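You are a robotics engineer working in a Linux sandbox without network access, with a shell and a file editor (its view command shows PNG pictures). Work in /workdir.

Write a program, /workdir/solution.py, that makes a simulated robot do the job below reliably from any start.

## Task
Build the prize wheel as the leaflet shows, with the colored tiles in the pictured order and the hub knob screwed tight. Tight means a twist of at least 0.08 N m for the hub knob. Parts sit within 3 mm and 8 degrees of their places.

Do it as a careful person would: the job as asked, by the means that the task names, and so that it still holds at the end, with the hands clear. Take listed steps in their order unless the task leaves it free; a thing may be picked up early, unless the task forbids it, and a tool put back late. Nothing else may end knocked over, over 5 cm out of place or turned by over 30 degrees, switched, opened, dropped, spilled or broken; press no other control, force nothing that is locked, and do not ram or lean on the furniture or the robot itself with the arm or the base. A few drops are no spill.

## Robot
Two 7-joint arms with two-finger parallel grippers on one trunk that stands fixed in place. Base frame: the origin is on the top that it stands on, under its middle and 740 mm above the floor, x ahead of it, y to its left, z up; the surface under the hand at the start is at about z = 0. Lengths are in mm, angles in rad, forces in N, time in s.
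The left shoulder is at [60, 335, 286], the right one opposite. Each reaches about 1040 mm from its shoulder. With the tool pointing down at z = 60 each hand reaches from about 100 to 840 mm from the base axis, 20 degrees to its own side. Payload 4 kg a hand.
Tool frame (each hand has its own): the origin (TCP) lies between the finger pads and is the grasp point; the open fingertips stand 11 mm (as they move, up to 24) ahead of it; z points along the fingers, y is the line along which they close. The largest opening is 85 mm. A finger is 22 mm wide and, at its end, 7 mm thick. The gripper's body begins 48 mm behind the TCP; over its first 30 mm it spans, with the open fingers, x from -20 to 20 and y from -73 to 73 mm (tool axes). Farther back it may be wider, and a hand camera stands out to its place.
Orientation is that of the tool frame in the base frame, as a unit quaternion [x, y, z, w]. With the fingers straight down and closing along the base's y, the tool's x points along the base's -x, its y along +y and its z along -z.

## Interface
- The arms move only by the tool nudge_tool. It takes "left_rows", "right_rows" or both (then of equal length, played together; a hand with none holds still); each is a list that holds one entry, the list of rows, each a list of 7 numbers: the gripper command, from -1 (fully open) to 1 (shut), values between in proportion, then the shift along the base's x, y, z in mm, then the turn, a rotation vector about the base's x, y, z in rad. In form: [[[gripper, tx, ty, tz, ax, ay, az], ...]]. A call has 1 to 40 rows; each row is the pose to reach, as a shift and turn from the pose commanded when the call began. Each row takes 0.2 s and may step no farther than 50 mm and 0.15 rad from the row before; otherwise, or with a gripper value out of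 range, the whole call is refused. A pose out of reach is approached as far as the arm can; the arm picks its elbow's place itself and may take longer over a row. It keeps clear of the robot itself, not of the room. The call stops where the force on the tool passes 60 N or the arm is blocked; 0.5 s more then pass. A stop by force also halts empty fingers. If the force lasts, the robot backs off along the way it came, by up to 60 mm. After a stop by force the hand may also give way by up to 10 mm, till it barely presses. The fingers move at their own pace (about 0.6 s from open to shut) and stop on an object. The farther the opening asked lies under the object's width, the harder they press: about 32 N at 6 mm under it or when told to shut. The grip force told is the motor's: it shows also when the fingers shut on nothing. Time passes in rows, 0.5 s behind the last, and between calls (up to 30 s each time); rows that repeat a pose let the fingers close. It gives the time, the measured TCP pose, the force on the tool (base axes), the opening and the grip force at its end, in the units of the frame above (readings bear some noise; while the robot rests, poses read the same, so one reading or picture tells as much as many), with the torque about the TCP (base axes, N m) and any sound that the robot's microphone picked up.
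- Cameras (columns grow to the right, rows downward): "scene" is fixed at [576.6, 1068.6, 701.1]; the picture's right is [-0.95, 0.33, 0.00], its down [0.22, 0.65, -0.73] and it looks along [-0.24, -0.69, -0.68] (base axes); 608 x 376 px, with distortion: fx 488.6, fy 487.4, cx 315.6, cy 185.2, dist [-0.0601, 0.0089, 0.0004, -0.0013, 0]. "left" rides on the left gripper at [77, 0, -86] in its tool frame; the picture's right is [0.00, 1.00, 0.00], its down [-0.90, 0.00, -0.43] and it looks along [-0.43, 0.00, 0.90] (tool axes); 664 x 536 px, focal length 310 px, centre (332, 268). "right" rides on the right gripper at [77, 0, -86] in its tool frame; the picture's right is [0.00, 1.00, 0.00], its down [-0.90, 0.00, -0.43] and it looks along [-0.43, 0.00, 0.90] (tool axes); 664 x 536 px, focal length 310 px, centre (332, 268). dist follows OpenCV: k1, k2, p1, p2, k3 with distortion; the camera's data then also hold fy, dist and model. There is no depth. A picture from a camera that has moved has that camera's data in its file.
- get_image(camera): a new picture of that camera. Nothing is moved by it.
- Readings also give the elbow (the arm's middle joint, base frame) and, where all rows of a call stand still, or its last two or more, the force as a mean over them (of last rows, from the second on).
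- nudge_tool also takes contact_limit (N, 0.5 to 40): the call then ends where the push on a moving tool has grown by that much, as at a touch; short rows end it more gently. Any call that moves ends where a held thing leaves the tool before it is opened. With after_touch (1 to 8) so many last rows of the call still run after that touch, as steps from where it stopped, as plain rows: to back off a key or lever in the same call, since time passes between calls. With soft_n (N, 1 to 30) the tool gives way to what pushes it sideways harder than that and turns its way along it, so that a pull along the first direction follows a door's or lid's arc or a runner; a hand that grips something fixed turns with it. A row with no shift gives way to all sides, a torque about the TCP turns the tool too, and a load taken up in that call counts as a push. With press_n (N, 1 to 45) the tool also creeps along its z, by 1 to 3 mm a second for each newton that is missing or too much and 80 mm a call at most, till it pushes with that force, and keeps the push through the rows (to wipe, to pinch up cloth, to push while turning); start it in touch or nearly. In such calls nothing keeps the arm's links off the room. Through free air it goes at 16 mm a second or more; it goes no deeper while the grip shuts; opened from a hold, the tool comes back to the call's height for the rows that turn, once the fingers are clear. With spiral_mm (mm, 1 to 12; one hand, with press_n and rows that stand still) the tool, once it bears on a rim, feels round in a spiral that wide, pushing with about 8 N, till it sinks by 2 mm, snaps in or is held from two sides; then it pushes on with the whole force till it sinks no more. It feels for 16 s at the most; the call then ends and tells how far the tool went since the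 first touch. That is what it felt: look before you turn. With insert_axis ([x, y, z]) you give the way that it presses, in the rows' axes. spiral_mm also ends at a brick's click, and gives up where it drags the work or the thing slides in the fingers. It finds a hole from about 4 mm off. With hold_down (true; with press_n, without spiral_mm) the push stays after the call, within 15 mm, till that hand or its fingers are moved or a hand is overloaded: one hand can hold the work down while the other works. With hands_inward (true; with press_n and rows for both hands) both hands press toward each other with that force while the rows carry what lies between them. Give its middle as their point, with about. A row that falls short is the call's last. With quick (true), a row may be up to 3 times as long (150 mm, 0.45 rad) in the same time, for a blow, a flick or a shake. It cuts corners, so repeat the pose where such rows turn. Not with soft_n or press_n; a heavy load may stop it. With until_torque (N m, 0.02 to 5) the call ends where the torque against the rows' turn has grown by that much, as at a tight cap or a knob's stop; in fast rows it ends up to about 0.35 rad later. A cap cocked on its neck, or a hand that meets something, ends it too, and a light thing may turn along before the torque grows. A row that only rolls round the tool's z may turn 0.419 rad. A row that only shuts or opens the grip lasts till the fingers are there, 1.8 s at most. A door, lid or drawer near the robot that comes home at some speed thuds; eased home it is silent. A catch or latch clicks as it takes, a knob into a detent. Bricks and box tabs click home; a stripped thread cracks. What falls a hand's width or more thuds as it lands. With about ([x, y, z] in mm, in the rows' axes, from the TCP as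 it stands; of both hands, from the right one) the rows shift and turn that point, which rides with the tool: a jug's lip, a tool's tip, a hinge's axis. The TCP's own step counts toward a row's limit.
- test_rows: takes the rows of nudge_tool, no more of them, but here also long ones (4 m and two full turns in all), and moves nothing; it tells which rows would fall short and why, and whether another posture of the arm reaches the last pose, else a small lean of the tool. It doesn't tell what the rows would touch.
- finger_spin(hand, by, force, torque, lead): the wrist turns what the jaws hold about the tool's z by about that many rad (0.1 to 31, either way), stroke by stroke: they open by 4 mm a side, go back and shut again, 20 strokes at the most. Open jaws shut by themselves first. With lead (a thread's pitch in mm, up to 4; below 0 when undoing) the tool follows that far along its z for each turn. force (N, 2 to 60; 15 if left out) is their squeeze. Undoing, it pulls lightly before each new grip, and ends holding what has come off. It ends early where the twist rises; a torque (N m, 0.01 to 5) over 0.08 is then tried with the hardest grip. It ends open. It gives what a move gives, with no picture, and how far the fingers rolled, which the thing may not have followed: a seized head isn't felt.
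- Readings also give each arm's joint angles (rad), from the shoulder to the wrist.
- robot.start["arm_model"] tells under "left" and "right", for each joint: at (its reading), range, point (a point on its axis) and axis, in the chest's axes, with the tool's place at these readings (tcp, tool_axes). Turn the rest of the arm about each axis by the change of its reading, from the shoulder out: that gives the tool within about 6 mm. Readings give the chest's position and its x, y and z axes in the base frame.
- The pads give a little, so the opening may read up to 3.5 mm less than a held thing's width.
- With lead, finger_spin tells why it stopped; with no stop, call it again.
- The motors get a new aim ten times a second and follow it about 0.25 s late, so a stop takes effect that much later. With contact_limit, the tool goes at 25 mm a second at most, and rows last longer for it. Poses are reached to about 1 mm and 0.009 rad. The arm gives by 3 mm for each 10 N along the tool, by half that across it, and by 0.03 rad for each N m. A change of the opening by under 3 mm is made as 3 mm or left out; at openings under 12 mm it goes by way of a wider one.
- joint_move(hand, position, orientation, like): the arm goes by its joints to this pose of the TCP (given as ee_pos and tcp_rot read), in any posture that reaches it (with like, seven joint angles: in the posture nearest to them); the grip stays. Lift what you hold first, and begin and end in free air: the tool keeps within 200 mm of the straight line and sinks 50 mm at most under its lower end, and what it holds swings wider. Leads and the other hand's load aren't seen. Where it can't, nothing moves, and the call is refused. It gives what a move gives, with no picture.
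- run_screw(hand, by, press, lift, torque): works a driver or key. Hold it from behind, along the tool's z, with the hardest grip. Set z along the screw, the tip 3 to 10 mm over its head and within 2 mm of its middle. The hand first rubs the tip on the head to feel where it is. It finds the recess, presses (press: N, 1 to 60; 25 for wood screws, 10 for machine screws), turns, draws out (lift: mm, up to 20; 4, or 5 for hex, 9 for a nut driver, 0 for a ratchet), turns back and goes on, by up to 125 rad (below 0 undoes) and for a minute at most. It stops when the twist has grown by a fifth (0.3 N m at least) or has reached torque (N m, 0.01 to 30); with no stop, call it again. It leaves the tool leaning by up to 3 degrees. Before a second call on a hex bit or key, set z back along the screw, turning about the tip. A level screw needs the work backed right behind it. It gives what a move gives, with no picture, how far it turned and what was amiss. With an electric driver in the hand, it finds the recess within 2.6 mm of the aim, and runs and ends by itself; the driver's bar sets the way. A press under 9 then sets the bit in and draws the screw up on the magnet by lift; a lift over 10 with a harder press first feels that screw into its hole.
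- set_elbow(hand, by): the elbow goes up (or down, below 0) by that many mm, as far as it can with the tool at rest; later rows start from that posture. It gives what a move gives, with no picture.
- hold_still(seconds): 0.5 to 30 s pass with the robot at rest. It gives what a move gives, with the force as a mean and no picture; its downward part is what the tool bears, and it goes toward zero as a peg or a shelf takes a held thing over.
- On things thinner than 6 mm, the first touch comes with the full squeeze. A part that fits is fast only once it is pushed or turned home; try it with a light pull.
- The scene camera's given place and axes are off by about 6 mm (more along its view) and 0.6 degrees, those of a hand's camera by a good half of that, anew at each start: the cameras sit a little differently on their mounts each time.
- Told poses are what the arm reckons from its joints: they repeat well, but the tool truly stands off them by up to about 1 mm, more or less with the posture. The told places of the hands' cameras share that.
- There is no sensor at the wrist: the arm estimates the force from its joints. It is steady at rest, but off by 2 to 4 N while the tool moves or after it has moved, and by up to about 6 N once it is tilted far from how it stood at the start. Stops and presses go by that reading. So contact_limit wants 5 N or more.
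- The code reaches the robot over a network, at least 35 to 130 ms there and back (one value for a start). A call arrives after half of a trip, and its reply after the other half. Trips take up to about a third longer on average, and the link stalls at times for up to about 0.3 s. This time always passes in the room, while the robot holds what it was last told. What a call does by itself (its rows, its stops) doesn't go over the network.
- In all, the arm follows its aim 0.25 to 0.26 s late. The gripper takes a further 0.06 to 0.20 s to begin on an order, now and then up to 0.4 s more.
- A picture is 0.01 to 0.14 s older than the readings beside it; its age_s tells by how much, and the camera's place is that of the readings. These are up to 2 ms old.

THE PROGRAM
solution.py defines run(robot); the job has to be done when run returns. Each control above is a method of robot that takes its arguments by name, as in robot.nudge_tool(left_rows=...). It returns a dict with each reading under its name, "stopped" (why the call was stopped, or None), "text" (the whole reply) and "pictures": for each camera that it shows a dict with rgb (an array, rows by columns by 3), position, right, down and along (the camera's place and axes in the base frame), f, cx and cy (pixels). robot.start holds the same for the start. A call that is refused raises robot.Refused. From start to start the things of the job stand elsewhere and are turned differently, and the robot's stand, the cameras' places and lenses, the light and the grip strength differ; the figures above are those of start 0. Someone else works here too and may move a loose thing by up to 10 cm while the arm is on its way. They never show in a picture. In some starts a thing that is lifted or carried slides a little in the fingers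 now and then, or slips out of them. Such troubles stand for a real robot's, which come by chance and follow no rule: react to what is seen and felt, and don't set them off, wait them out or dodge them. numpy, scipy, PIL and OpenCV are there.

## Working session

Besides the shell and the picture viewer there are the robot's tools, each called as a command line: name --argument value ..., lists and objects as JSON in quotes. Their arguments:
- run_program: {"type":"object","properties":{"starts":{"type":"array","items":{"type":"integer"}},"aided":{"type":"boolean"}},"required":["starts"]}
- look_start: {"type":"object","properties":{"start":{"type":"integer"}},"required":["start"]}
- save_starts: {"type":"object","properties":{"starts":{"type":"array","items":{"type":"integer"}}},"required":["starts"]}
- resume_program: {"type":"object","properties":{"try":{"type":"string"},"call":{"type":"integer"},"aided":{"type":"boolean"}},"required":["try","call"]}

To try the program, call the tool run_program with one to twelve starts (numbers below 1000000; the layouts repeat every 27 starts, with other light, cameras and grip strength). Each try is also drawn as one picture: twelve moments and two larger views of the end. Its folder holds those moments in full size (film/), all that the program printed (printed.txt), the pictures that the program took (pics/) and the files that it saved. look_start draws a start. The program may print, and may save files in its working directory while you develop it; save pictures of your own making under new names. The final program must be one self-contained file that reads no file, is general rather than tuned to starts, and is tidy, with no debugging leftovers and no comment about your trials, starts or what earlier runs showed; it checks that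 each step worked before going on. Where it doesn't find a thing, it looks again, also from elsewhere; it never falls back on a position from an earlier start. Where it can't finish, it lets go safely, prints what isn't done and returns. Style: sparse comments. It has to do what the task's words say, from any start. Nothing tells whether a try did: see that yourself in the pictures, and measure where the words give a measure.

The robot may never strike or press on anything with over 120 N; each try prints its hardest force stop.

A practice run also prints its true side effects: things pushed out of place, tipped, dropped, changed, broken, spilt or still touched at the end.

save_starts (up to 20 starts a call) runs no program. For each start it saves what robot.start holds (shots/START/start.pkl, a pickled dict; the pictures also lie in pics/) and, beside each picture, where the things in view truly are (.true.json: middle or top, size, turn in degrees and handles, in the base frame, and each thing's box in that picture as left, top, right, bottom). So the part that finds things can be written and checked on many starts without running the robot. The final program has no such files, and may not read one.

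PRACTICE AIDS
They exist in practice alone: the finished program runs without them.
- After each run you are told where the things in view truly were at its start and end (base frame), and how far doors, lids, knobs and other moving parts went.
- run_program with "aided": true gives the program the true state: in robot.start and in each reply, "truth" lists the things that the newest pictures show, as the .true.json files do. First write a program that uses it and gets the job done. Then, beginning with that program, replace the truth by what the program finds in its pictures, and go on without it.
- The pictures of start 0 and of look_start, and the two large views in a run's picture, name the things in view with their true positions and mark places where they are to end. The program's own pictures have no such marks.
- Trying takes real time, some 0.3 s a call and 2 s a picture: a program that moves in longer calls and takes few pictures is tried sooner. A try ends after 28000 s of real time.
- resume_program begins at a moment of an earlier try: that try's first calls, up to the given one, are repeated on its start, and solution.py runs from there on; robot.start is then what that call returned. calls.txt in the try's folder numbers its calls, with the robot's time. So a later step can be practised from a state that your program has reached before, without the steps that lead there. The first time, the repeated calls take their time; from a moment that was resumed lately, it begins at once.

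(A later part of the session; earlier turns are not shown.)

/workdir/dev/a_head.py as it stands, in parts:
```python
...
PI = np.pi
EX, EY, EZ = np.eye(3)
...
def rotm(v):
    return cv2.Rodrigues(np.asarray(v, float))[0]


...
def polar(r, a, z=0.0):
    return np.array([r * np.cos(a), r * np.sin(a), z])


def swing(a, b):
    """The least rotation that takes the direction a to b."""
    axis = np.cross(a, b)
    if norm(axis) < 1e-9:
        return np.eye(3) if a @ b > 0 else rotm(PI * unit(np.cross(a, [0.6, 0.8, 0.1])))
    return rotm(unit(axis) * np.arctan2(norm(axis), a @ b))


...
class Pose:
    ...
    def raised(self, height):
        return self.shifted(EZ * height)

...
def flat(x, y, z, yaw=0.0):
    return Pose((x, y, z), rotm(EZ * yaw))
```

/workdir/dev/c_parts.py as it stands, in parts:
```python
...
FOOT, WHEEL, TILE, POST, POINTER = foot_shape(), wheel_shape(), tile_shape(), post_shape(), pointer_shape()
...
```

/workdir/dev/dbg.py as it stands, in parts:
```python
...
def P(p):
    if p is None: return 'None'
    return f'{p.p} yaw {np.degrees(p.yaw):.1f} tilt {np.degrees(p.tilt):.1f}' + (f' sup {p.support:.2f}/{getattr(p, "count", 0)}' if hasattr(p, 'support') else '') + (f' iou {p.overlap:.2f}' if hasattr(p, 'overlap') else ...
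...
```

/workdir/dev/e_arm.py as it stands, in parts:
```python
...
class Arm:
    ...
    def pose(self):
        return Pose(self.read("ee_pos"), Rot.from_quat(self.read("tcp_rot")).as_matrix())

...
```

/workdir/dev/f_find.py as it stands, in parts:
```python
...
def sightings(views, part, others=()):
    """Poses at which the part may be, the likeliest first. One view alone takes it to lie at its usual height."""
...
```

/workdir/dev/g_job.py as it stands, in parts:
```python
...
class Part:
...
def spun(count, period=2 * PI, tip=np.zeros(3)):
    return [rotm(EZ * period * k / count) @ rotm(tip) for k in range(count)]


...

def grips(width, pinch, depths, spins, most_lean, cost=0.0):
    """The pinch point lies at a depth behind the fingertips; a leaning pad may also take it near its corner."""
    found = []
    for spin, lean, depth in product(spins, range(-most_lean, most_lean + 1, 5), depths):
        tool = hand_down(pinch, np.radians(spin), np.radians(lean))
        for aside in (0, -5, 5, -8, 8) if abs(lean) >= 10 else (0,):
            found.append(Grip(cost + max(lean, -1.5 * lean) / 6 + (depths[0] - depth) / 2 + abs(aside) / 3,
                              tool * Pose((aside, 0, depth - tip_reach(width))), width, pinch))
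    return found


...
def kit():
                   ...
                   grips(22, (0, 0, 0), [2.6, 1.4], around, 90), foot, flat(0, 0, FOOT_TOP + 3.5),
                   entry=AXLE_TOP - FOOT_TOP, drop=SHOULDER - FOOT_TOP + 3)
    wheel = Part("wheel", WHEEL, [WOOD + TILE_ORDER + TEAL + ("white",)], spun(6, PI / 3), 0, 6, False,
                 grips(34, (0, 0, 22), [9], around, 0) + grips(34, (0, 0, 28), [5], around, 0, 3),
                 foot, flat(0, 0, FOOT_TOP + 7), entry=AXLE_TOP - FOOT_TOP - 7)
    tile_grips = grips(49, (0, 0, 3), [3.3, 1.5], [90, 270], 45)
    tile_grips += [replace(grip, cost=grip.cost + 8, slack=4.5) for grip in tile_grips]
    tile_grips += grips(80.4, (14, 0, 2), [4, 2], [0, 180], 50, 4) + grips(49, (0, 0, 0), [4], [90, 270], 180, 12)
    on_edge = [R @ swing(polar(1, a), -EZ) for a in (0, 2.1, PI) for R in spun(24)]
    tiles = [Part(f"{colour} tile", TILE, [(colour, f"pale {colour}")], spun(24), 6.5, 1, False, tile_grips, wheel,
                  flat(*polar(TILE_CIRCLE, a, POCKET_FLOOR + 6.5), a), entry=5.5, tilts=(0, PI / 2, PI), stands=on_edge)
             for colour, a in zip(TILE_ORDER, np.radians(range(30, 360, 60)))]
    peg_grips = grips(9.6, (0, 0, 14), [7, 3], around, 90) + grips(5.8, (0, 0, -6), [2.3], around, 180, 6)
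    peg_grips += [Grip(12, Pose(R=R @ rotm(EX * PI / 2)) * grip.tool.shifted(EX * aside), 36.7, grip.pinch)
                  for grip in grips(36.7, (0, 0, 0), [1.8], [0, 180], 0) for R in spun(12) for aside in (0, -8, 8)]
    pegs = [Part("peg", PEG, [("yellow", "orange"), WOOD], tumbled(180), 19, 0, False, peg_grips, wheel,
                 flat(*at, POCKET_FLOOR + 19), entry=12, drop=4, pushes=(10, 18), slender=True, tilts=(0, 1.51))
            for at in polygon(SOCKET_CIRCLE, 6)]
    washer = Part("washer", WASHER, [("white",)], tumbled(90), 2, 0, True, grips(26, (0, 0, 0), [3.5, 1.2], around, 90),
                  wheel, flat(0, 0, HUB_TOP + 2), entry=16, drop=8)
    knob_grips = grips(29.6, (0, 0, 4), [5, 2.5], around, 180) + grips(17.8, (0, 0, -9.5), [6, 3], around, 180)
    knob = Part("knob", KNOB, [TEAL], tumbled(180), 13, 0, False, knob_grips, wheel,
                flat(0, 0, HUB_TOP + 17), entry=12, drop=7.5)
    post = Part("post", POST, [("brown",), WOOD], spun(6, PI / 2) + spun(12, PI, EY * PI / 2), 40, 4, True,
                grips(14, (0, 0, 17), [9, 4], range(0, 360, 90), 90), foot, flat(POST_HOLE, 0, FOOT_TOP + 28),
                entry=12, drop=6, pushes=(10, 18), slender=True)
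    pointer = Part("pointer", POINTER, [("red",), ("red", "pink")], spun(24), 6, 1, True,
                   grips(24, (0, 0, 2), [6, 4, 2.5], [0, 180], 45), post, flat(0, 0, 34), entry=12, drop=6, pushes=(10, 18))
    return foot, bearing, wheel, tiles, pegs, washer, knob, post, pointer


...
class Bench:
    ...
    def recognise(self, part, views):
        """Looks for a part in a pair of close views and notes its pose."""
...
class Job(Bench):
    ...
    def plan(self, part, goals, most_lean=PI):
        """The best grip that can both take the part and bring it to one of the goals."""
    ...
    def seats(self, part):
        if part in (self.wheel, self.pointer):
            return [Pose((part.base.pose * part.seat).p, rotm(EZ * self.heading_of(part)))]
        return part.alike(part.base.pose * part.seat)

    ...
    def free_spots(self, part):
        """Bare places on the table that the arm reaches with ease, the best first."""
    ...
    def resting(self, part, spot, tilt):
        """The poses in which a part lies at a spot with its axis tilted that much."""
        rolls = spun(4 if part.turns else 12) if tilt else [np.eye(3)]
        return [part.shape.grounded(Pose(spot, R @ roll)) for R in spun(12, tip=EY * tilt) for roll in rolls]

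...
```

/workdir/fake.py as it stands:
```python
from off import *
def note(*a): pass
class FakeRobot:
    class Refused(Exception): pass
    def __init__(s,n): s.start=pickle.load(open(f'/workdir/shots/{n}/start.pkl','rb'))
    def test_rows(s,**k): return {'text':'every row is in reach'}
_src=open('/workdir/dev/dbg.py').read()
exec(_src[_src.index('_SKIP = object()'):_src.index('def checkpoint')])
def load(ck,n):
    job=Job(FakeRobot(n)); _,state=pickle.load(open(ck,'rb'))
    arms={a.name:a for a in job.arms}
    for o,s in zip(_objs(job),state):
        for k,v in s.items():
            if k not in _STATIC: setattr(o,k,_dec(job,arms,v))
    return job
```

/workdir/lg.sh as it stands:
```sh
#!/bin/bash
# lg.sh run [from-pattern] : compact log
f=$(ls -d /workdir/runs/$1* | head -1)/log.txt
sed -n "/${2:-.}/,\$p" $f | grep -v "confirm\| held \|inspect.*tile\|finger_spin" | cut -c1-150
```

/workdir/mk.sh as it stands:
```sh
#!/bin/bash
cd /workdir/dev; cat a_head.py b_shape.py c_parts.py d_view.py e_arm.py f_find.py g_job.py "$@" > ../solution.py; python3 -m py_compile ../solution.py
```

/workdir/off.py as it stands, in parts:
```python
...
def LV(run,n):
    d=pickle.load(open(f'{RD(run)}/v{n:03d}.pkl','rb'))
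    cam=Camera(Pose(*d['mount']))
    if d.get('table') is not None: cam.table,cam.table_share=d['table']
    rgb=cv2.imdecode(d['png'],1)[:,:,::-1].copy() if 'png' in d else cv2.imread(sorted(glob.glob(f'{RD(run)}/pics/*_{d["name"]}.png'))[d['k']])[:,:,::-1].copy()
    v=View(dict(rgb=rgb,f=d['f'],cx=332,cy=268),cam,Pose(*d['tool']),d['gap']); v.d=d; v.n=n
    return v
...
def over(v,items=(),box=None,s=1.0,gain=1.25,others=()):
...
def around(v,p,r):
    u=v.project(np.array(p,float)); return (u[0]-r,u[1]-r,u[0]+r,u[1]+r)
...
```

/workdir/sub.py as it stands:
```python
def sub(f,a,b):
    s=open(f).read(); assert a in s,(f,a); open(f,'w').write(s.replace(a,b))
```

View /workdir/v/a.png

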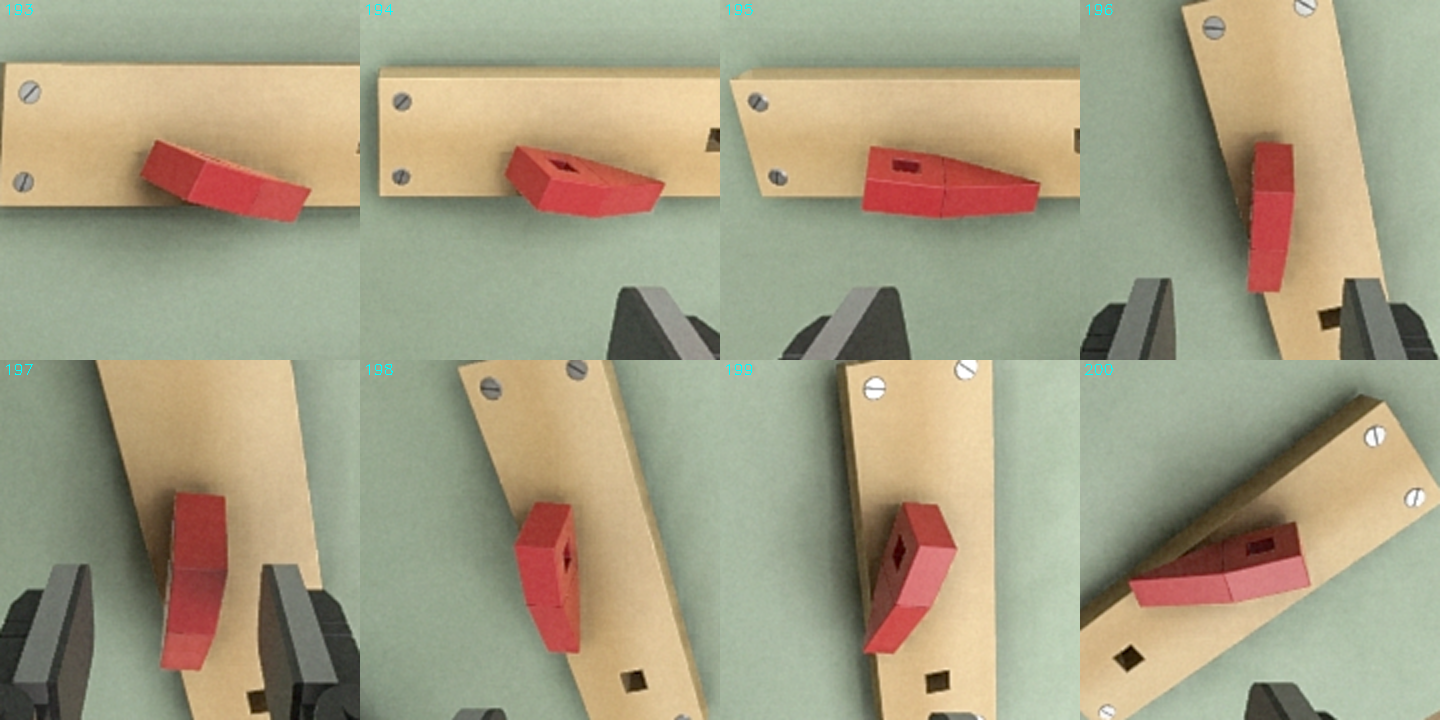

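```bash
cd /workdir && cat > t1.py <<'E'
from off import *
ims=[]
for n in (187,188):
    v=LV('048_start154',n); ims.append(cv2.resize(over(v,[],around(v,(450,-100,25),110),2.0),(360,360)))
for n in (190,191,192,201,202,203):
    v=LV('048_start154',n); ims.append(cv2.resize(over(v,[],around(v,(452,-114,25),70),2.0),(360,360)))
cv2.imwrite('v/a.png',np.vstack([np.hstack(ims[:4]),np.hstack(ims[4:])]))
E
python3 t1.py; ls; ls v | head -50
```

```text
P6.pkl
R.pkl
__pycache__
col.py
col2.py
dev
dev_old
dev_old2
dev_old3
dev_old4
ev.py
fake.py
geo.py
grid.py
kn.py
lg.sh
m1.py
m2.py
m3.py
meas.py
mk.sh
mont.py
off.py
pics
resume.txt
runs
shots
solution.py
st.sh
start0
sub.py
t.txt
t1.py
t10.py
t11.py
t2.py
t3.py
t4.py
t5.py
t6.py
t7.py
t8.py
t9.py
tr.py
v
v1.py
v2.py
a.png
b.png
m0.png
m1.png
m2.png
```

View /workdir/v/a.png

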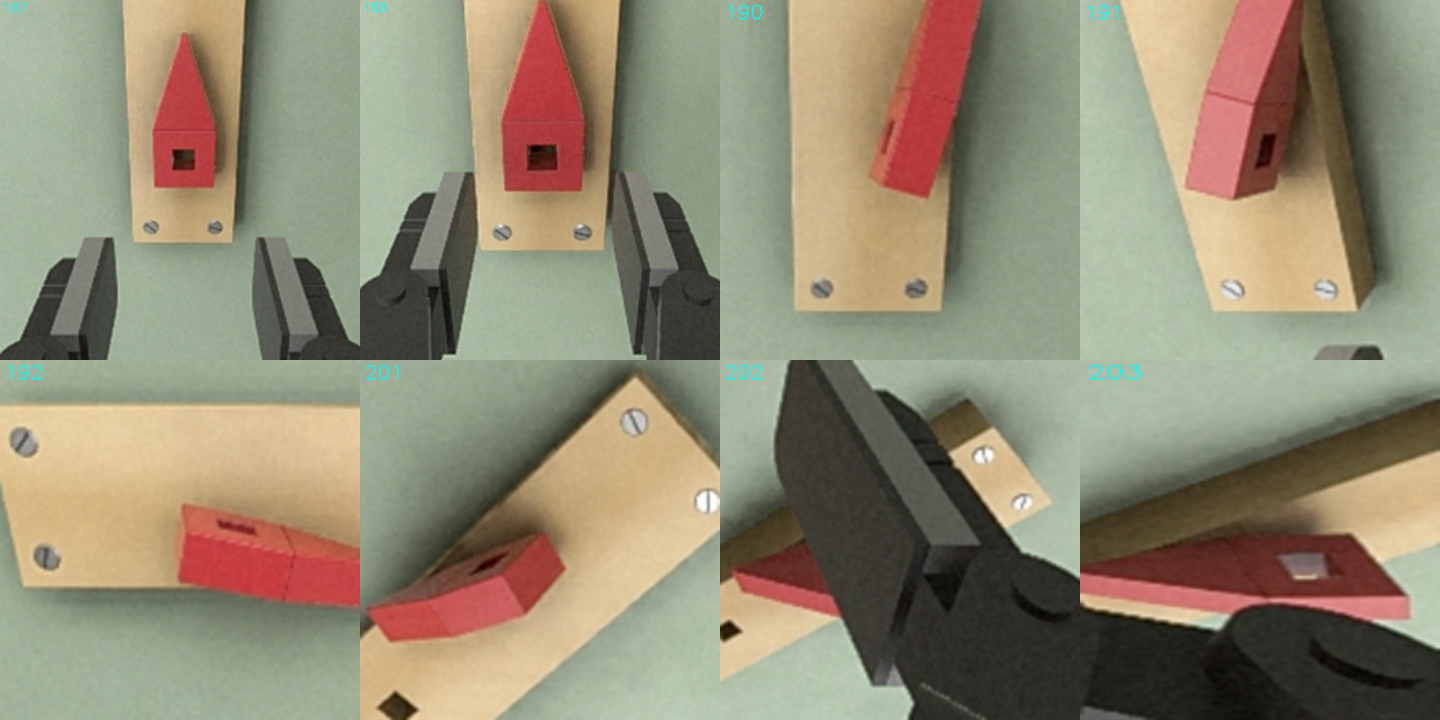

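```bash
cd /workdir && cp -r dev dev_old5 && python3 - <<'E'
from sub import sub
sub('dev/g_job.py','''def grips(width, pinch, depths, spins, most_lean, cost=0.0):''','''def on_edge(*sides):
    """Orientations of a flat part that stands on one of the sides that face these ways."""
    return [R @ swing(polar(1, a), -EZ) for a in sides for R in spun(24)]


def grips(width, pinch, depths, spins, most_lean, cost=0.0):''')
sub('dev/g_job.py','''    on_edge = [R @ swing(polar(1, a), -EZ) for a in (0, 2.1, PI) for R in spun(24)]
''','')
sub('dev/g_job.py','''entry=5.5, tilts=(0, PI / 2, PI), stands=on_edge)''','''entry=5.5,
                  tilts=(0, PI / 2, PI), stands=on_edge(0, 2.1, PI))''')
sub('dev/g_job.py','''    pointer = Part("pointer", POINTER, [("red",), ("red", "pink")], spun(24), 6, 1, True,
                   grips(24, (0, 0, 2), [6, 4, 2.5], [0, 180], 45), post, flat(0, 0, 34), entry=12, drop=6, pushes=(10, 18))
''','''    pointer_grips = grips(24, (0, 0, 2), [6, 4, 2.5], [0, 180], 90)
    pointer_grips += [replace(grip, tool=side * grip.tool, pinch=side(grip.pinch))
                      for side in (Pose(R=rotm(EX * a)) for a in (-PI / 2, PI / 2))
                      for grip in grips(11.8, (-5, 0, 9), [6, 3], [0, 180], 90, 6)]
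    pointer = Part("pointer", POINTER, [("red",), ("red", "pink")], spun(24), 6, 1, True, pointer_grips, post, flat(0, 0, 34),
                   entry=12, drop=6, pushes=(10, 18), tilts=(0, PI / 2, PI), stands=on_edge(0, PI / 2, 1.89))
''')
E
cat > t1.py <<'E'
from fake import *
import time
job=load(glob.glob('runs/048_start154/ck590.pkl')[0],27)
ims=[]
for a,b in ((190,191),(192,193),(194,195),(198,199),(200,201),(205,206),(208,209),(210,211)):
    vs=[LV('048_start154',n) for n in (a,b)]
    t=time.time()
    r=job.recognise(job.pointer,vs)
    f=sightings(vs,job.pointer,[(t.shape,t.pose) for t in (job.rack,job.stand)])
    print(a,r,P(job.pointer.pose),[P(p) for p in f[:2]],round(time.time()-t,1))
    ims.append(cv2.resize(over(vs[1],[(POINTER,job.pointer.pose)],around(vs[1],job.pointer.pose(POINTER.middle),70),2.5),(350,350)))
cv2.imwrite('v/a.png',np.vstack([np.hstack(ims[:4]),np.hstack(ims[4:])]))
t=time.time()
g=job.plan(job.pointer,[s.raised(6) for s in job.seats(job.pointer)]); print(g and P(g.tool), time.time()-t)
part=job.pointer; spots=job.free_spots(part)[:30:10]
for tilt in (0,0.7):
    t=time.time()
    choices=[job.resting(part,s,tilt) for s in spots]
    g=job.plan(part,[x.raised(6) for c in choices for x in c]); print(tilt,g and (P(g.tool),g.width,P(part.pose*g.tool)),time.time()-t)
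E
python3 t1.py
```

```text
190 True [ 460.88 -123.97   31.26] yaw 118.1 tilt 90.0 ['[ 460.88 -123.97   31.26] yaw 118.1 tilt 90.0 sup 0.93/514 iou 0.81', '[ 460.88 -123.97   31.25] yaw 118.1 tilt 90.0 sup 0.93/514 iou 0.71'] 1.7
192 True [ 460.91 -123.96   30.98] yaw 118.3 tilt 90.0 ['[ 460.91 -123.96   30.98] yaw 118.3 tilt 90.0 sup 0.85/466 iou 0.83', '[ 460.91 -123.96   30.98] yaw 118.3 tilt 90.0 sup 0.85/466 iou 0.83'] 1.6
194 True [ 460.93 -124.03   30.78] yaw 118.3 tilt 90.0 ['[ 460.93 -124.03   30.78] yaw 118.3 tilt 90.0 sup 0.94/596 iou 0.86', '[ 460.93 -124.03   30.78] yaw 118.3 tilt 90.0 sup 0.94/596 iou 0.86'] 1.8
198 True [ 461.14 -123.94   30.91] yaw 118.2 tilt 90.0 ['[ 461.14 -123.94   30.91] yaw 118.2 tilt 90.0 sup 0.95/573 iou 0.79', '[ 461.14 -123.94   30.91] yaw 118.2 tilt 90.0 sup 0.95/573 iou 0.79'] 1.7
200 True [ 461.43 -123.99   31.23] yaw 118.1 tilt 90.0 ['[ 461.43 -123.99   31.23] yaw 118.1 tilt 90.0 sup 0.91/557 iou 0.76', '[ 461.43 -123.99   31.23] yaw 118.1 tilt 90.0 sup 0.91/557 iou 0.65'] 1.6
205 True [ 460.98 -123.81   31.19] yaw 118.5 tilt 90.0 ['[ 460.98 -123.81   31.19] yaw 118.5 tilt 90.0 sup 0.90/563 iou 0.85', '[ 460.98 -123.81   31.19] yaw 118.5 tilt 90.0 sup 0.90/563 iou 0.85'] 1.9
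208 True [ 461.01 -123.72   30.63] yaw 118.1 tilt 90.0 ['[ 461.01 -123.72   30.63] yaw 118.1 tilt 90.0 sup 0.90/516 iou 0.78', '[ 461.   -123.72   30.61] yaw 118.1 tilt 90.0 sup 0.90/515 iou 0.78'] 1.6
210 True [ 461.05 -123.51   31.15] yaw 118.2 tilt 90.0 ['[ 461.05 -123.51   31.15] yaw 118.2 tilt 90.0 sup 0.90/558 iou 0.85', '[ 461.05 -123.51   31.15] yaw 118.2 tilt 90.0 sup 0.90/558 iou 0.85'] 1.8
None 2.0349314212799072
0 None 2.3480212688446045
0.7 ('[ -5.  -27.3   0. ] yaw -0.0 tilt 90.0', 11.8, '[ 467.28 -135.13   55.57] yaw 118.2 tilt 162.0') 0.6033871173858643
```

View /workdir/v/a.png

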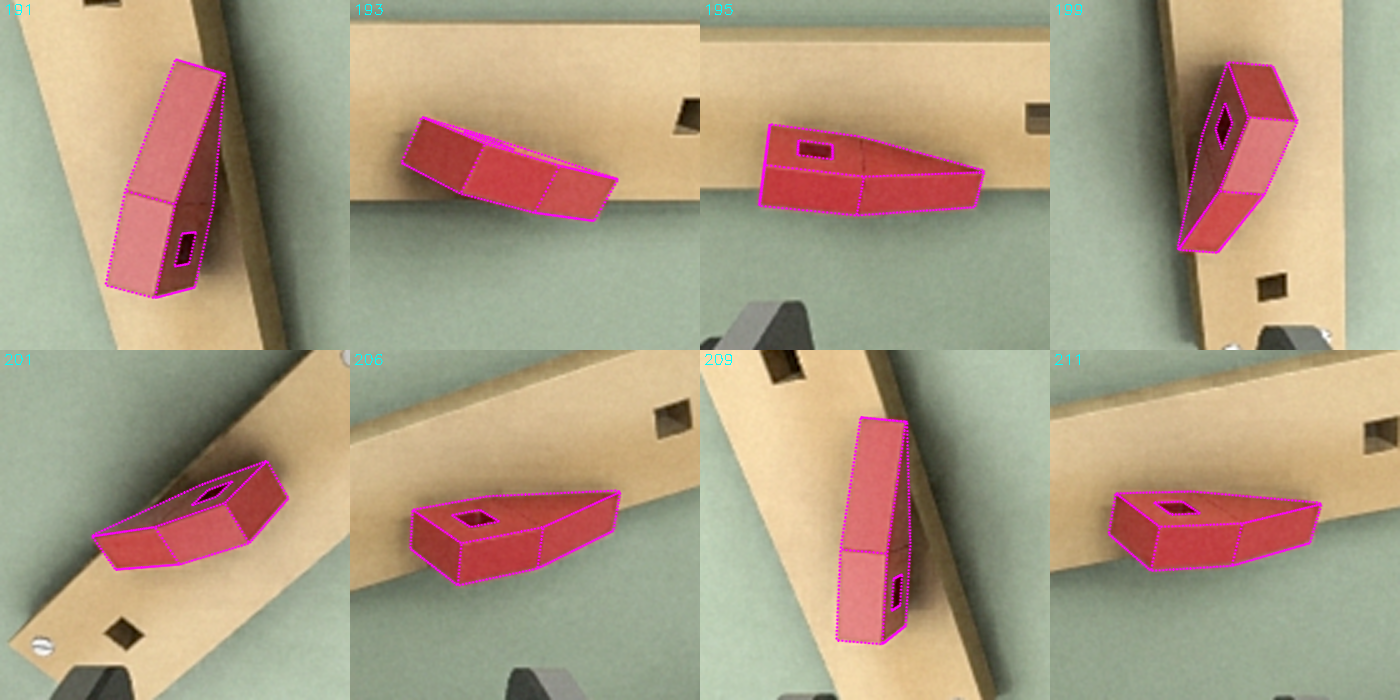

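```bash
cd /workdir && ./mk.sh dbg.py && echo /workdir/runs/048_start154/ck590.pkl > resume.txt
```

```text
(no output)
```

resume_program --try "048_start154" --call 590

```text
start 154: the program ran to its end; ended at 1094 s after 174 calls; force stops 0; side effects: none; picture: runs/049_start154/film.png
truly, at the start (base frame, mm): prize wheel foot middle [371.0, -315.0, 36.0], turned 138.0 degrees; ball bearing middle [733.0, -356.0, 19.0], turned 135.0 degrees; wooden wheel middle [591.0, -505.0, 16.0], turned 129.0 degrees; prize tile middle [168.0, -246.0, 7.0], turned 132.0 degrees; brass peg middle [718.0, -400.0, 27.0], turned 135.0 degrees; prize tile middle [338.0, -67.0, 7.0], turned 133.0 degrees; brass peg middle [689.0, -371.0, 27.0], turned 135.0 degrees; prize tile middle [181.0, -64.0, 7.0], turned 131.0 degrees; brass peg middle [661.0, -343.0, 27.0], turned 135.0 degrees; prize tile middle [101.0, -114.0, 7.0], turned 148.0 degrees; brass peg middle [633.0, -315.0, 27.0], turned 135.0 degrees; prize tile middle [267.0, -128.0, 7.0], turned 123.0 degrees; brass peg middle [605.0, -286.0, 27.0], turned 135.0 degrees; prize tile middle [346.0, 77.0, 7.0], turned 113.0 degrees; brass peg middle [576.0, -258.0, 27.0], turned 135.0 degrees; nylon washer middle [698.0, -320.0, 17.0], turned 135.0 degrees
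truly, at the end (base frame, mm): prize wheel foot middle [372.0, -314.0, 36.0], turned 138.0 degrees; ball bearing middle [397.0, -338.0, 22.0], turned 135.0 degrees; wooden wheel middle [397.0, -338.0, 41.0], turned 138.0 degrees; prize tile middle [340.0, -325.0, 37.0], turned -102.0 degrees; brass peg middle [417.0, -247.0, 49.0], turned 139.0 degrees; prize tile middle [358.0, -381.0, 37.0], turned -43.0 degrees; brass peg middle [486.0, -309.0, 49.0], turned 137.0 degrees; prize tile middle [415.0, -394.0, 37.0], turned 17.0 degrees; brass peg middle [466.0, -400.0, 49.0], turned 136.0 degrees; prize tile middle [455.0, -350.0, 37.0], turned 78.0 degrees; brass peg middle [378.0, -428.0, 49.0], turned 106.0 degrees; prize tile middle [437.0, -293.0, 37.0], turned 138.0 degrees; brass peg middle [309.0, -366.0, 49.0], turned 107.0 degrees; prize tile middle [380.0, -282.0, 37.0], turned -162.0 degrees; brass peg middle [329.0, -275.0, 49.0], turned 138.0 degrees; nylon washer middle [398.0, -337.0, 59.0], turned 140.0 degrees
The prize wheel is built.
```

```bash
cd /workdir && ./lg.sh 049_start154 | head -50
```

```text
[0 v0] CHECKPOINT 590 pointer
[0 v0] plan pointer 0.12 [ 0.    0.   19.98] yaw 180.0 tilt 180.0 24
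[941 v3] taken pointer [ 457.26 -106.9    21.81] yaw 135.6 tilt 0.1 sup 0.75/169 [ 0.33 -0.02  0.22]
[944 v3] TROUBLE the pointer slipped out
[948 v5] recognise pointer True [ 464.68 -121.15   21.19] yaw 133.0 tilt 0.0
[948 v5] plan pointer 0.64 [ 0.    0.   19.98] yaw 180.0 tilt 180.0 24
[956 v8] taken pointer [ 464.83 -120.84   21.71] yaw 134.0 tilt 0.0 sup 0.66/167 [-0.2   0.04  0.09]
[966 v10] touch pointer [ 0.56  0.   -0.25] [-1.6, 0.4, 3.5]
[968 v10] press pointer 10 [ 0.66  0.3  -0.45] [-2.5, 0.1, 10.4]
[968 v11] in pointer True [ 0.07 -0.22 -0.43] yaw 0.0 tilt 0.0
[973 v13] inspect pointer 0.84 0.91 [ 3.23 -2.82  1.66] 5.62
[973 v13] plan pointer 0.14 [ 0.    0.   19.98] yaw 180.0 tilt 180.0 24
[980 v16] taken pointer [ 305.5  -255.41   81.31] yaw 138.1 tilt 5.9 sup 0.75/167 [ 0.17 -0.12  0.04]
[989 v18] touch pointer [ 1.09 -0.48  0.86] [-0.6, 0.1, 1.4]
[990 v18] press pointer 10 [ 1.49 -0.58  0.56] [-0.8, -1.3, 9.9]
[990 v19] in pointer True [-1.04 -0.54  0.62] yaw -0.0 tilt 0.2
[996 v21] inspect pointer 0.95 0.91 [ 2.63 -1.85  0.99] 4.36
[996 v21] plan pointer 0.09 [ 0.    0.   19.98] yaw 180.0 tilt 180.0 24
[1002 v24] taken pointer [ 305.62 -254.3    80.84] yaw 137.1 tilt 4.5 sup 0.69/169 [-0.19 -0.11 -0.24]
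[1011 v26] touch pointer [ 0.81 -0.1   0.67] [-0.3, 0.4, 2.5]
[1013 v26] press pointer 10 [ 1.21 -0.5   0.47] [-0.9, 0.0, 8.9]
[1013 v27] in pointer True [-0.64 -0.3   0.22] yaw -0.2 tilt 0.1
[1018 v29] inspect pointer 0.89 0.91 [ 2.29 -1.94  0.48] 5.30
[1018 v29] plan pointer 0.12 [ 0.    0.   19.98] yaw 180.0 tilt 180.0 24
[1025 v32] taken pointer [ 305.53 -254.46   80.46] yaw 137.2 tilt 6.2 sup 0.72/152 [-0.49 -0.16  0.3 ]
[1033 v34] touch pointer [ 1.27 -0.11 -0.24] [-1.4, 0.5, 3.7]
[1035 v34] press pointer 10 [ 1.67 -0.31 -0.44] [-1.7, 1.4, 9.7]
[1035 v35] in pointer True [-0.63 -0.59 -0.3 ] yaw -0.1 tilt 0.3
[1041 v37] inspect pointer 0.44 0.88 [ 1.25 -1.37  0.52] 5.12
[1044 v39] recognise pointer True [ 306.49 -255.95   80.36] yaw 136.2 tilt 7.8
[1044 v39] plan pointer 0.15 [ 0.    0.   19.98] yaw 180.0 tilt 180.0 24
[1051 v42] taken pointer [ 306.79 -255.43   80.33] yaw 136.7 tilt 7.8 sup 0.74/153 [-0.58 -0.23  0.26]
[1060 v44] touch pointer [ 1.22  0.03 -0.56] [0.1, 0.1, 4.5]
[1061 v44] press pointer 10 [ 1.62  0.13 -0.66] [-0.5, 0.4, 10.3]
[1061 v45] in pointer True [-0.22 -0.89 -0.59] yaw 0.0 tilt 0.2
[1068 v47] inspect pointer 0.97 0.90 [0.36 0.22 0.54] 3.28
[1072 v49] plan peg 0.02 [ 0.    0.   31.29] yaw -0.0 tilt 180.0 9.60
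[1078 v52] taken peg [ 467.25 -395.06   48.26] yaw -39.3 tilt 0.2 sup 0.72/58 [0.22 0.14 0.11]
[1090 v56] inspect peg 0.90 0.60 [-0.05  0.17  0.38] 0.18
[1090 v56] inspect peg 0.93 0.60 [0.51 0.03 0.56] 0.18
[1090 v56] inspect peg 0.85 0.68 [0.2  0.05 0.48] 0.12
[1090 v56] inspect peg 0.73 0.57 [-0.34 -0.39 -0.17] 0.50
[1090 v56] inspect peg 0.66 0.52 [-0.28 -0.59  0.79] 0.24
[1090 v56] inspect peg 0.87 0.63 [ 0.38 -0.24  0.65] 0.10
[1090 v56] inspect knob 0.87 0.95 [0.17 0.13 0.73] 0.34
[1090 v56] inspect pointer 0.92 0.92 [0.58 0.2  0.21] 4.09
```

View /workdir/runs/049_start154/film.png

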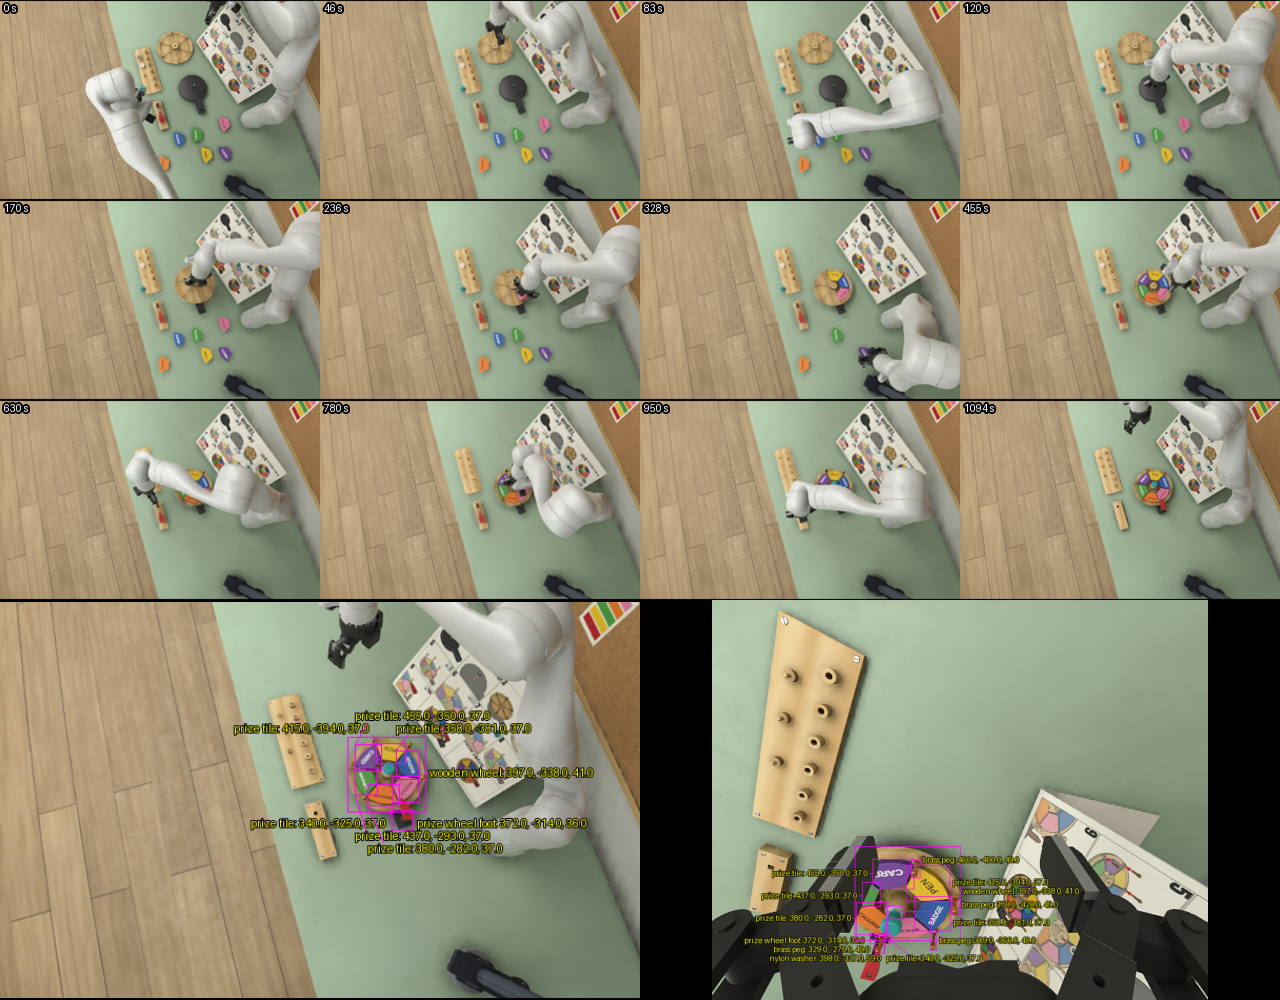

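```bash
cd /workdir && for d in runs/047* runs/048* runs/046*; do echo $d; grep -h "inspect pointer\|inspect post\|press post\|in post" $d/log.txt | cut -c1-110; done; ls runs/049_start154 | head -20; ls runs/049_start154/film; grep -n "post" runs/049_start154/log.txt | head -20
```

```text
runs/047_start112
[1078 v206] press post 10 [ 0.75 -0.03  0.58] [-1.2, -1.9, 9.2]
[1078 v207] in post True [-0.48 -0.37  0.87] yaw 0.3 tilt 0.3
[1085 v209] inspect post 0.92 0.86 [ 0.85 -0.21  0.76] 0.93
[1114 v217] inspect pointer 0.93 0.85 [0.35 1.47 0.45] 6.91
[1122 v221] inspect pointer 0.90 0.91 [0.05 1.42 0.03] 6.02
runs/047_start116
[963 v182] press post 10 [ 0.54 -0.09  0.5 ] [-2.0, -1.3, 9.3]
[963 v183] in post True [-0.39  0.11  0.46] yaw 0.1 tilt 0.1
[969 v185] inspect post 0.91 0.85 [0.33 0.29 0.01] 1.22
[998 v193] inspect pointer 0.52 0.90 [2.82 3.76 1.78] 2.10
[1027 v204] inspect pointer 0.90 0.89 [3.1  4.87 1.7 ] 7.90
[1051 v212] inspect pointer 0.87 0.89 [ 0.69 -0.52 -0.04] 4.63
[1073 v221] inspect pointer 0.88 0.86 [ 0.65 -0.06 -0.39] 3.01
runs/047_start119
[987 v194] press post 10 [1.09 0.14 0.44] [-1.2, -0.2, 10.8]
[987 v195] in post True [-0.7   0.26  0.59] yaw -0.1 tilt 0.0
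[994 v197] inspect post 0.91 0.70 [-0.15 -0.5   0.01] 0.88
[1021 v205] inspect pointer 0.93 0.84 [ 0.22 -0.03  0.94] 5.04
[1028 v209] inspect pointer 0.83 0.91 [ 0.47 -0.17 -0.  ] 4.50
runs/047_start126
[968 v172] press post 10 [ 0.71 -0.22  0.6 ] [-1.0, 1.1, 10.2]
[968 v173] in post True [-0.41 -0.52  0.76] yaw 0.1 tilt 0.0
[975 v175] inspect post 0.90 0.86 [ 0.71 -0.17  0.31] 1.18
[1004 v183] inspect pointer 0.85 0.86 [2.91 3.2  1.66] 6.51
[1028 v191] inspect pointer 0.90 0.88 [ 0.36 -0.22  1.05] 3.95
[1051 v200] inspect pointer 0.86 0.90 [ 0.89 -0.29  1.75] 5.10
runs/047_start133
runs/048_start134
[939 v176] press post 10 [0.11 0.02 0.42] [-0.4, 1.4, 7.9]
[939 v177] in post True [-0.08  0.08  0.53] yaw 0.1 tilt 0.1
[946 v179] inspect post 0.86 0.82 [ 0.17  0.3  -0.06] 1.06
[982 v190] inspect pointer 0.91 0.82 [1.48 0.67 2.19] 5.09
[1005 v192] inspect pointer 0.92 0.86 [2.05 1.53 2.4 ] 4.76
[1029 v200] inspect pointer 0.90 0.78 [4.45 3.14 2.16] 8.48
[1053 v208] inspect pointer 0.40 0.75 [2.39 1.22 1.88] 2.47
[1081 v218] inspect pointer 0.53 0.77 [3.75 2.71 1.38] 3.55
[1106 v226] inspect pointer 0.89 0.86 [1.65 0.95 1.59] 7.23
[1131 v234] inspect pointer 0.41 0.72 [3.04 1.66 2.54] 1.14
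[1159 v244] inspect pointer 0.41 0.74 [2.41 1.79 2.64] 5.53
[1188 v254] inspect pointer 0.89 0.88 [0.73 0.23 1.22] 3.68
[1211 v263] inspect pointer 0.86 0.90 [1.2  0.28 1.33] 4.41
runs/048_start136
[847 v165] press post 10 [0.17 0.35 0.64] [-1.5, -0.5, 9.7]
[847 v166] in post True [0.02 0.3  0.81] yaw -0.2 tilt 0.0
[853 v168] inspect post 0.92 0.79 [ 0.3   0.32 -0.04] 0.34
[880 v176] inspect pointer 0.37 0.87 [ 1.37 -1.93  2.5 ] 5.50
[915 v189] inspect pointer 0.35 0.87 [ 0.73 -0.77  0.78] 5.50
[942 v199] inspect pointer 0.39 0.88 [ 1.05 -1.38  0.66] 5.80
[970 v209] inspect pointer 0.93 0.90 [0.57 0.01 1.38] 5.34
[978 v213] inspect pointer 0.94 0.91 [ 0.5  -0.13  0.31] 3.13
runs/048_start144
[858 v179] press post 10 [ 0.86 -0.42  0.22] [-1.1, -1.9, 8.4]
[858 v180] in post True [-0.01 -0.29  0.51] yaw 0.2 tilt 0.2
[865 v182] inspect post 0.88 0.80 [-0.01  0.1   0.24] 0.46
[890 v190] inspect pointer 0.92 0.92 [0.01 0.07 0.06] 4.80
[901 v194] inspect pointer 0.95 0.88 [ 0.11 -0.28  0.31] 4.41
runs/048_start145
[897 v174] press post 10 [ 1.07 -0.43  0.6 ] [-2.3, 0.1, 10.2]
[897 v175] in post True [-0.54 -0.04  0.99] yaw 0.0 tilt 0.0
[904 v177] inspect post 0.90 0.77 [-0.13  0.4  -0.19] 0.49
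[930 v185] inspect pointer 0.93 0.91 [ 2.17 -1.24  1.25] 6.82
[954 v193] inspect pointer 0.35 0.86 [ 0.62 -0.72  1.63] 5.24
[982 v203] inspect pointer 0.96 0.90 [0.46 0.13 1.23] 3.66
[989 v207] inspect pointer 0.94 0.89 [0.53 0.29 0.27] 3.74
runs/048_start153
[995 v176] press post 10 [ 0.38 -0.22  0.39] [-1.4, -0.4, 9.3]
[995 v177] in post True [-0.13 -0.1   0.79] yaw -0.2 tilt 0.0
[1002 v179] inspect post 0.92 0.86 [ 0.02 -0.2   0.71] 0.52
[1032 v187] inspect pointer 0.91 0.80 [0.78 0.63 1.22] 5.08
[1040 v191] inspect pointer 0.97 0.88 [0.51 0.61 0.69] 4.15
runs/048_start154
[927 v183] press post 10 [ 0.77 -0.62  0.46] [-2.2, -0.9, 8.1]
[927 v184] in post True [-0.51  0.19  0.71] yaw -0.1 tilt 0.0
[933 v186] inspect post 0.93 0.82 [-0.24  0.29  0.21] 0.41
runs/048_start158
[844 v167] press post 10 [ 0.16 -1.09  1.21] [-0.6, -0.1, 9.4]
[846 v167] press post 18 [ 0.26 -1.09  1.11] [-1.5, -0.8, 17.5]
[846 v168] in post True [-0.3  -0.09  1.28] yaw 0.2 tilt 0.1
[852 v170] inspect post 0.92 0.84 [-0.13  0.53 -0.47] 0.34
[878 v178] inspect pointer 0.96 0.91 [ 2.58 -2.11  2.07] 6.82
[916 v192] inspect pointer 0.71 0.90 [ 3.08 -3.62  2.  ] 7.25
[941 v200] inspect pointer 0.93 0.91 [ 3.31 -2.41  1.7 ] 7.68
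[965 v208] inspect pointer 0.43 0.88 [ 1.38 -1.39  1.17] 5.87
[993 v218] inspect pointer 0.31 0.82 [-0.74  1.4   1.49] 6.04
[1020 v228] inspect pointer 0.93 0.91 [-0.08  0.18  0.34] 4.80
[1028 v232] inspect pointer 0.95 0.91 [0.36 0.03 0.13] 3.55
runs/048_start160
[1060 v195] press post 10 [0.13 0.05 0.45] [-1.1, -1.1, 10.1]
[1060 v196] in post True [-0.26  0.06  0.57] yaw 0.1 tilt 0.1
[1066 v198] inspect post 0.93 0.73 [-0.59 -0.16 -0.52] 0.55
[1092 v206] inspect pointer 0.93 0.84 [1.06 0.52 1.84] 4.82
[1106 v208] inspect pointer 0.92 0.76 [1.3  1.57 1.04] 7.35
[1130 v216] inspect pointer 0.92 0.65 [4.93 2.38 1.61] 9.31
[1153 v224] inspect pointer 0.91 0.65 [5.3  2.16 1.85] 9.13
[1176 v232] inspect pointer 0.94 0.79 [ 0.49 -0.05  1.4 ] 5.16
[1198 v241] inspect pointer 0.96 0.88 [0.66 0.02 0.91] 4.94
runs/046_start112
runs/046_start116
runs/046_start119
runs/046_start125
[955 v183] press post 10 [ 0.09  0.17 -0.82] [0.5, -1.0, 12.6]
[955 v184] in post True [ 0.49  0.   -0.73] yaw 0.1 tilt 0.0
[962 v186] inspect post 0.90 0.76 [ 0.72 -0.22  0.24] 0.48
[989 v194] inspect pointer 0.50 0.90 [1.51 2.05 0.42] 2.04
[1012 v202] inspect pointer 0.78 0.80 [-0.03 -0.22  0.91] 2.76
[1021 v206] inspect pointer 0.84 0.90 [ 0.54 -0.02  0.12] 4.05
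runs/046_start126
runs/046_start129
[1034 v188] press post 10 [ 0.76 -0.34  1.13] [3.2, -0.8, 10.6]
[1036 v188] press post 18 [ 0.86 -0.44  1.13] [2.4, -0.6, 16.5]
[1036 v189] in post True [-1.03 -0.08  0.99] yaw -0.1 tilt 0.0
[1043 v191] inspect post 0.94 0.77 [0.   0.09 0.4 ] 0.81
[1072 v199] inspect pointer 0.94 0.85 [0.43 0.31 1.49] 4.41
[1080 v203] inspect pointer 0.90 0.91 [-0.18  0.1  -0.02] 4.72
runs/046_start132
[954 v184] press post 10 [ 0.62 -0.49  1.27] [-0.3, -1.7, 8.2]
[956 v184] press post 18 [ 0.62 -0.59  1.27] [-1.4, -1.6, 16.5]
[956 v185] in post True [-0.83 -0.4   1.56] yaw 0.2 tilt 0.1
[962 v187] inspect post 0.93 0.86 [0.48 0.43 0.24] 0.76
[989 v195] inspect pointer 0.84 0.84 [3.26 3.39 1.67] 8.65
[1012 v203] inspect pointer 0.87 0.86 [3.6  3.38 1.37] 8.47
[1035 v211] inspect pointer 0.93 0.88 [ 0.34 -0.29  0.77] 5.85
[1057 v220] inspect pointer 0.92 0.91 [ 0.14  0.28 -0.6 ] 2.91
runs/046_start133
calls.txt
ck590.pkl
film
film.png
log.txt
pics
printed.txt
solution.py
v001.pkl
v002.pkl
v003.pkl
v004.pkl
v005.pkl
v006.pkl
v007.pkl
v008.pkl
v009.pkl
v010.pkl
v011.pkl
v012.pkl
00_0s.png
01_46s.png
02_83s.png
03_120s.png
04_170s.png
05_236s.png
06_328s.png
07_455s.png
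08_630s.png
09_780s.png
10_950s.png
11_1094s.png
14:[960 v9] confirm post [ 302.39 -252.66   45.86] yaw 137.1 tilt 0.4 sup 0.86/183 0.84
26:[982 v17] confirm post [ 302.92 -252.75   45.81] yaw 136.0 tilt 0.2 sup 0.93/201 0.93
38:[1005 v25] confirm post [ 303.23 -253.09   45.89] yaw 136.5 tilt 0.2 sup 0.81/194 0.82
50:[1027 v33] confirm post [ 303.09 -252.94   45.85] yaw 135.7 tilt 0.2 sup 0.94/200 0.94
63:[1054 v43] confirm post [ 302.82 -253.26   46.02] yaw 136.3 tilt 0.2 sup 0.83/191 0.82
```

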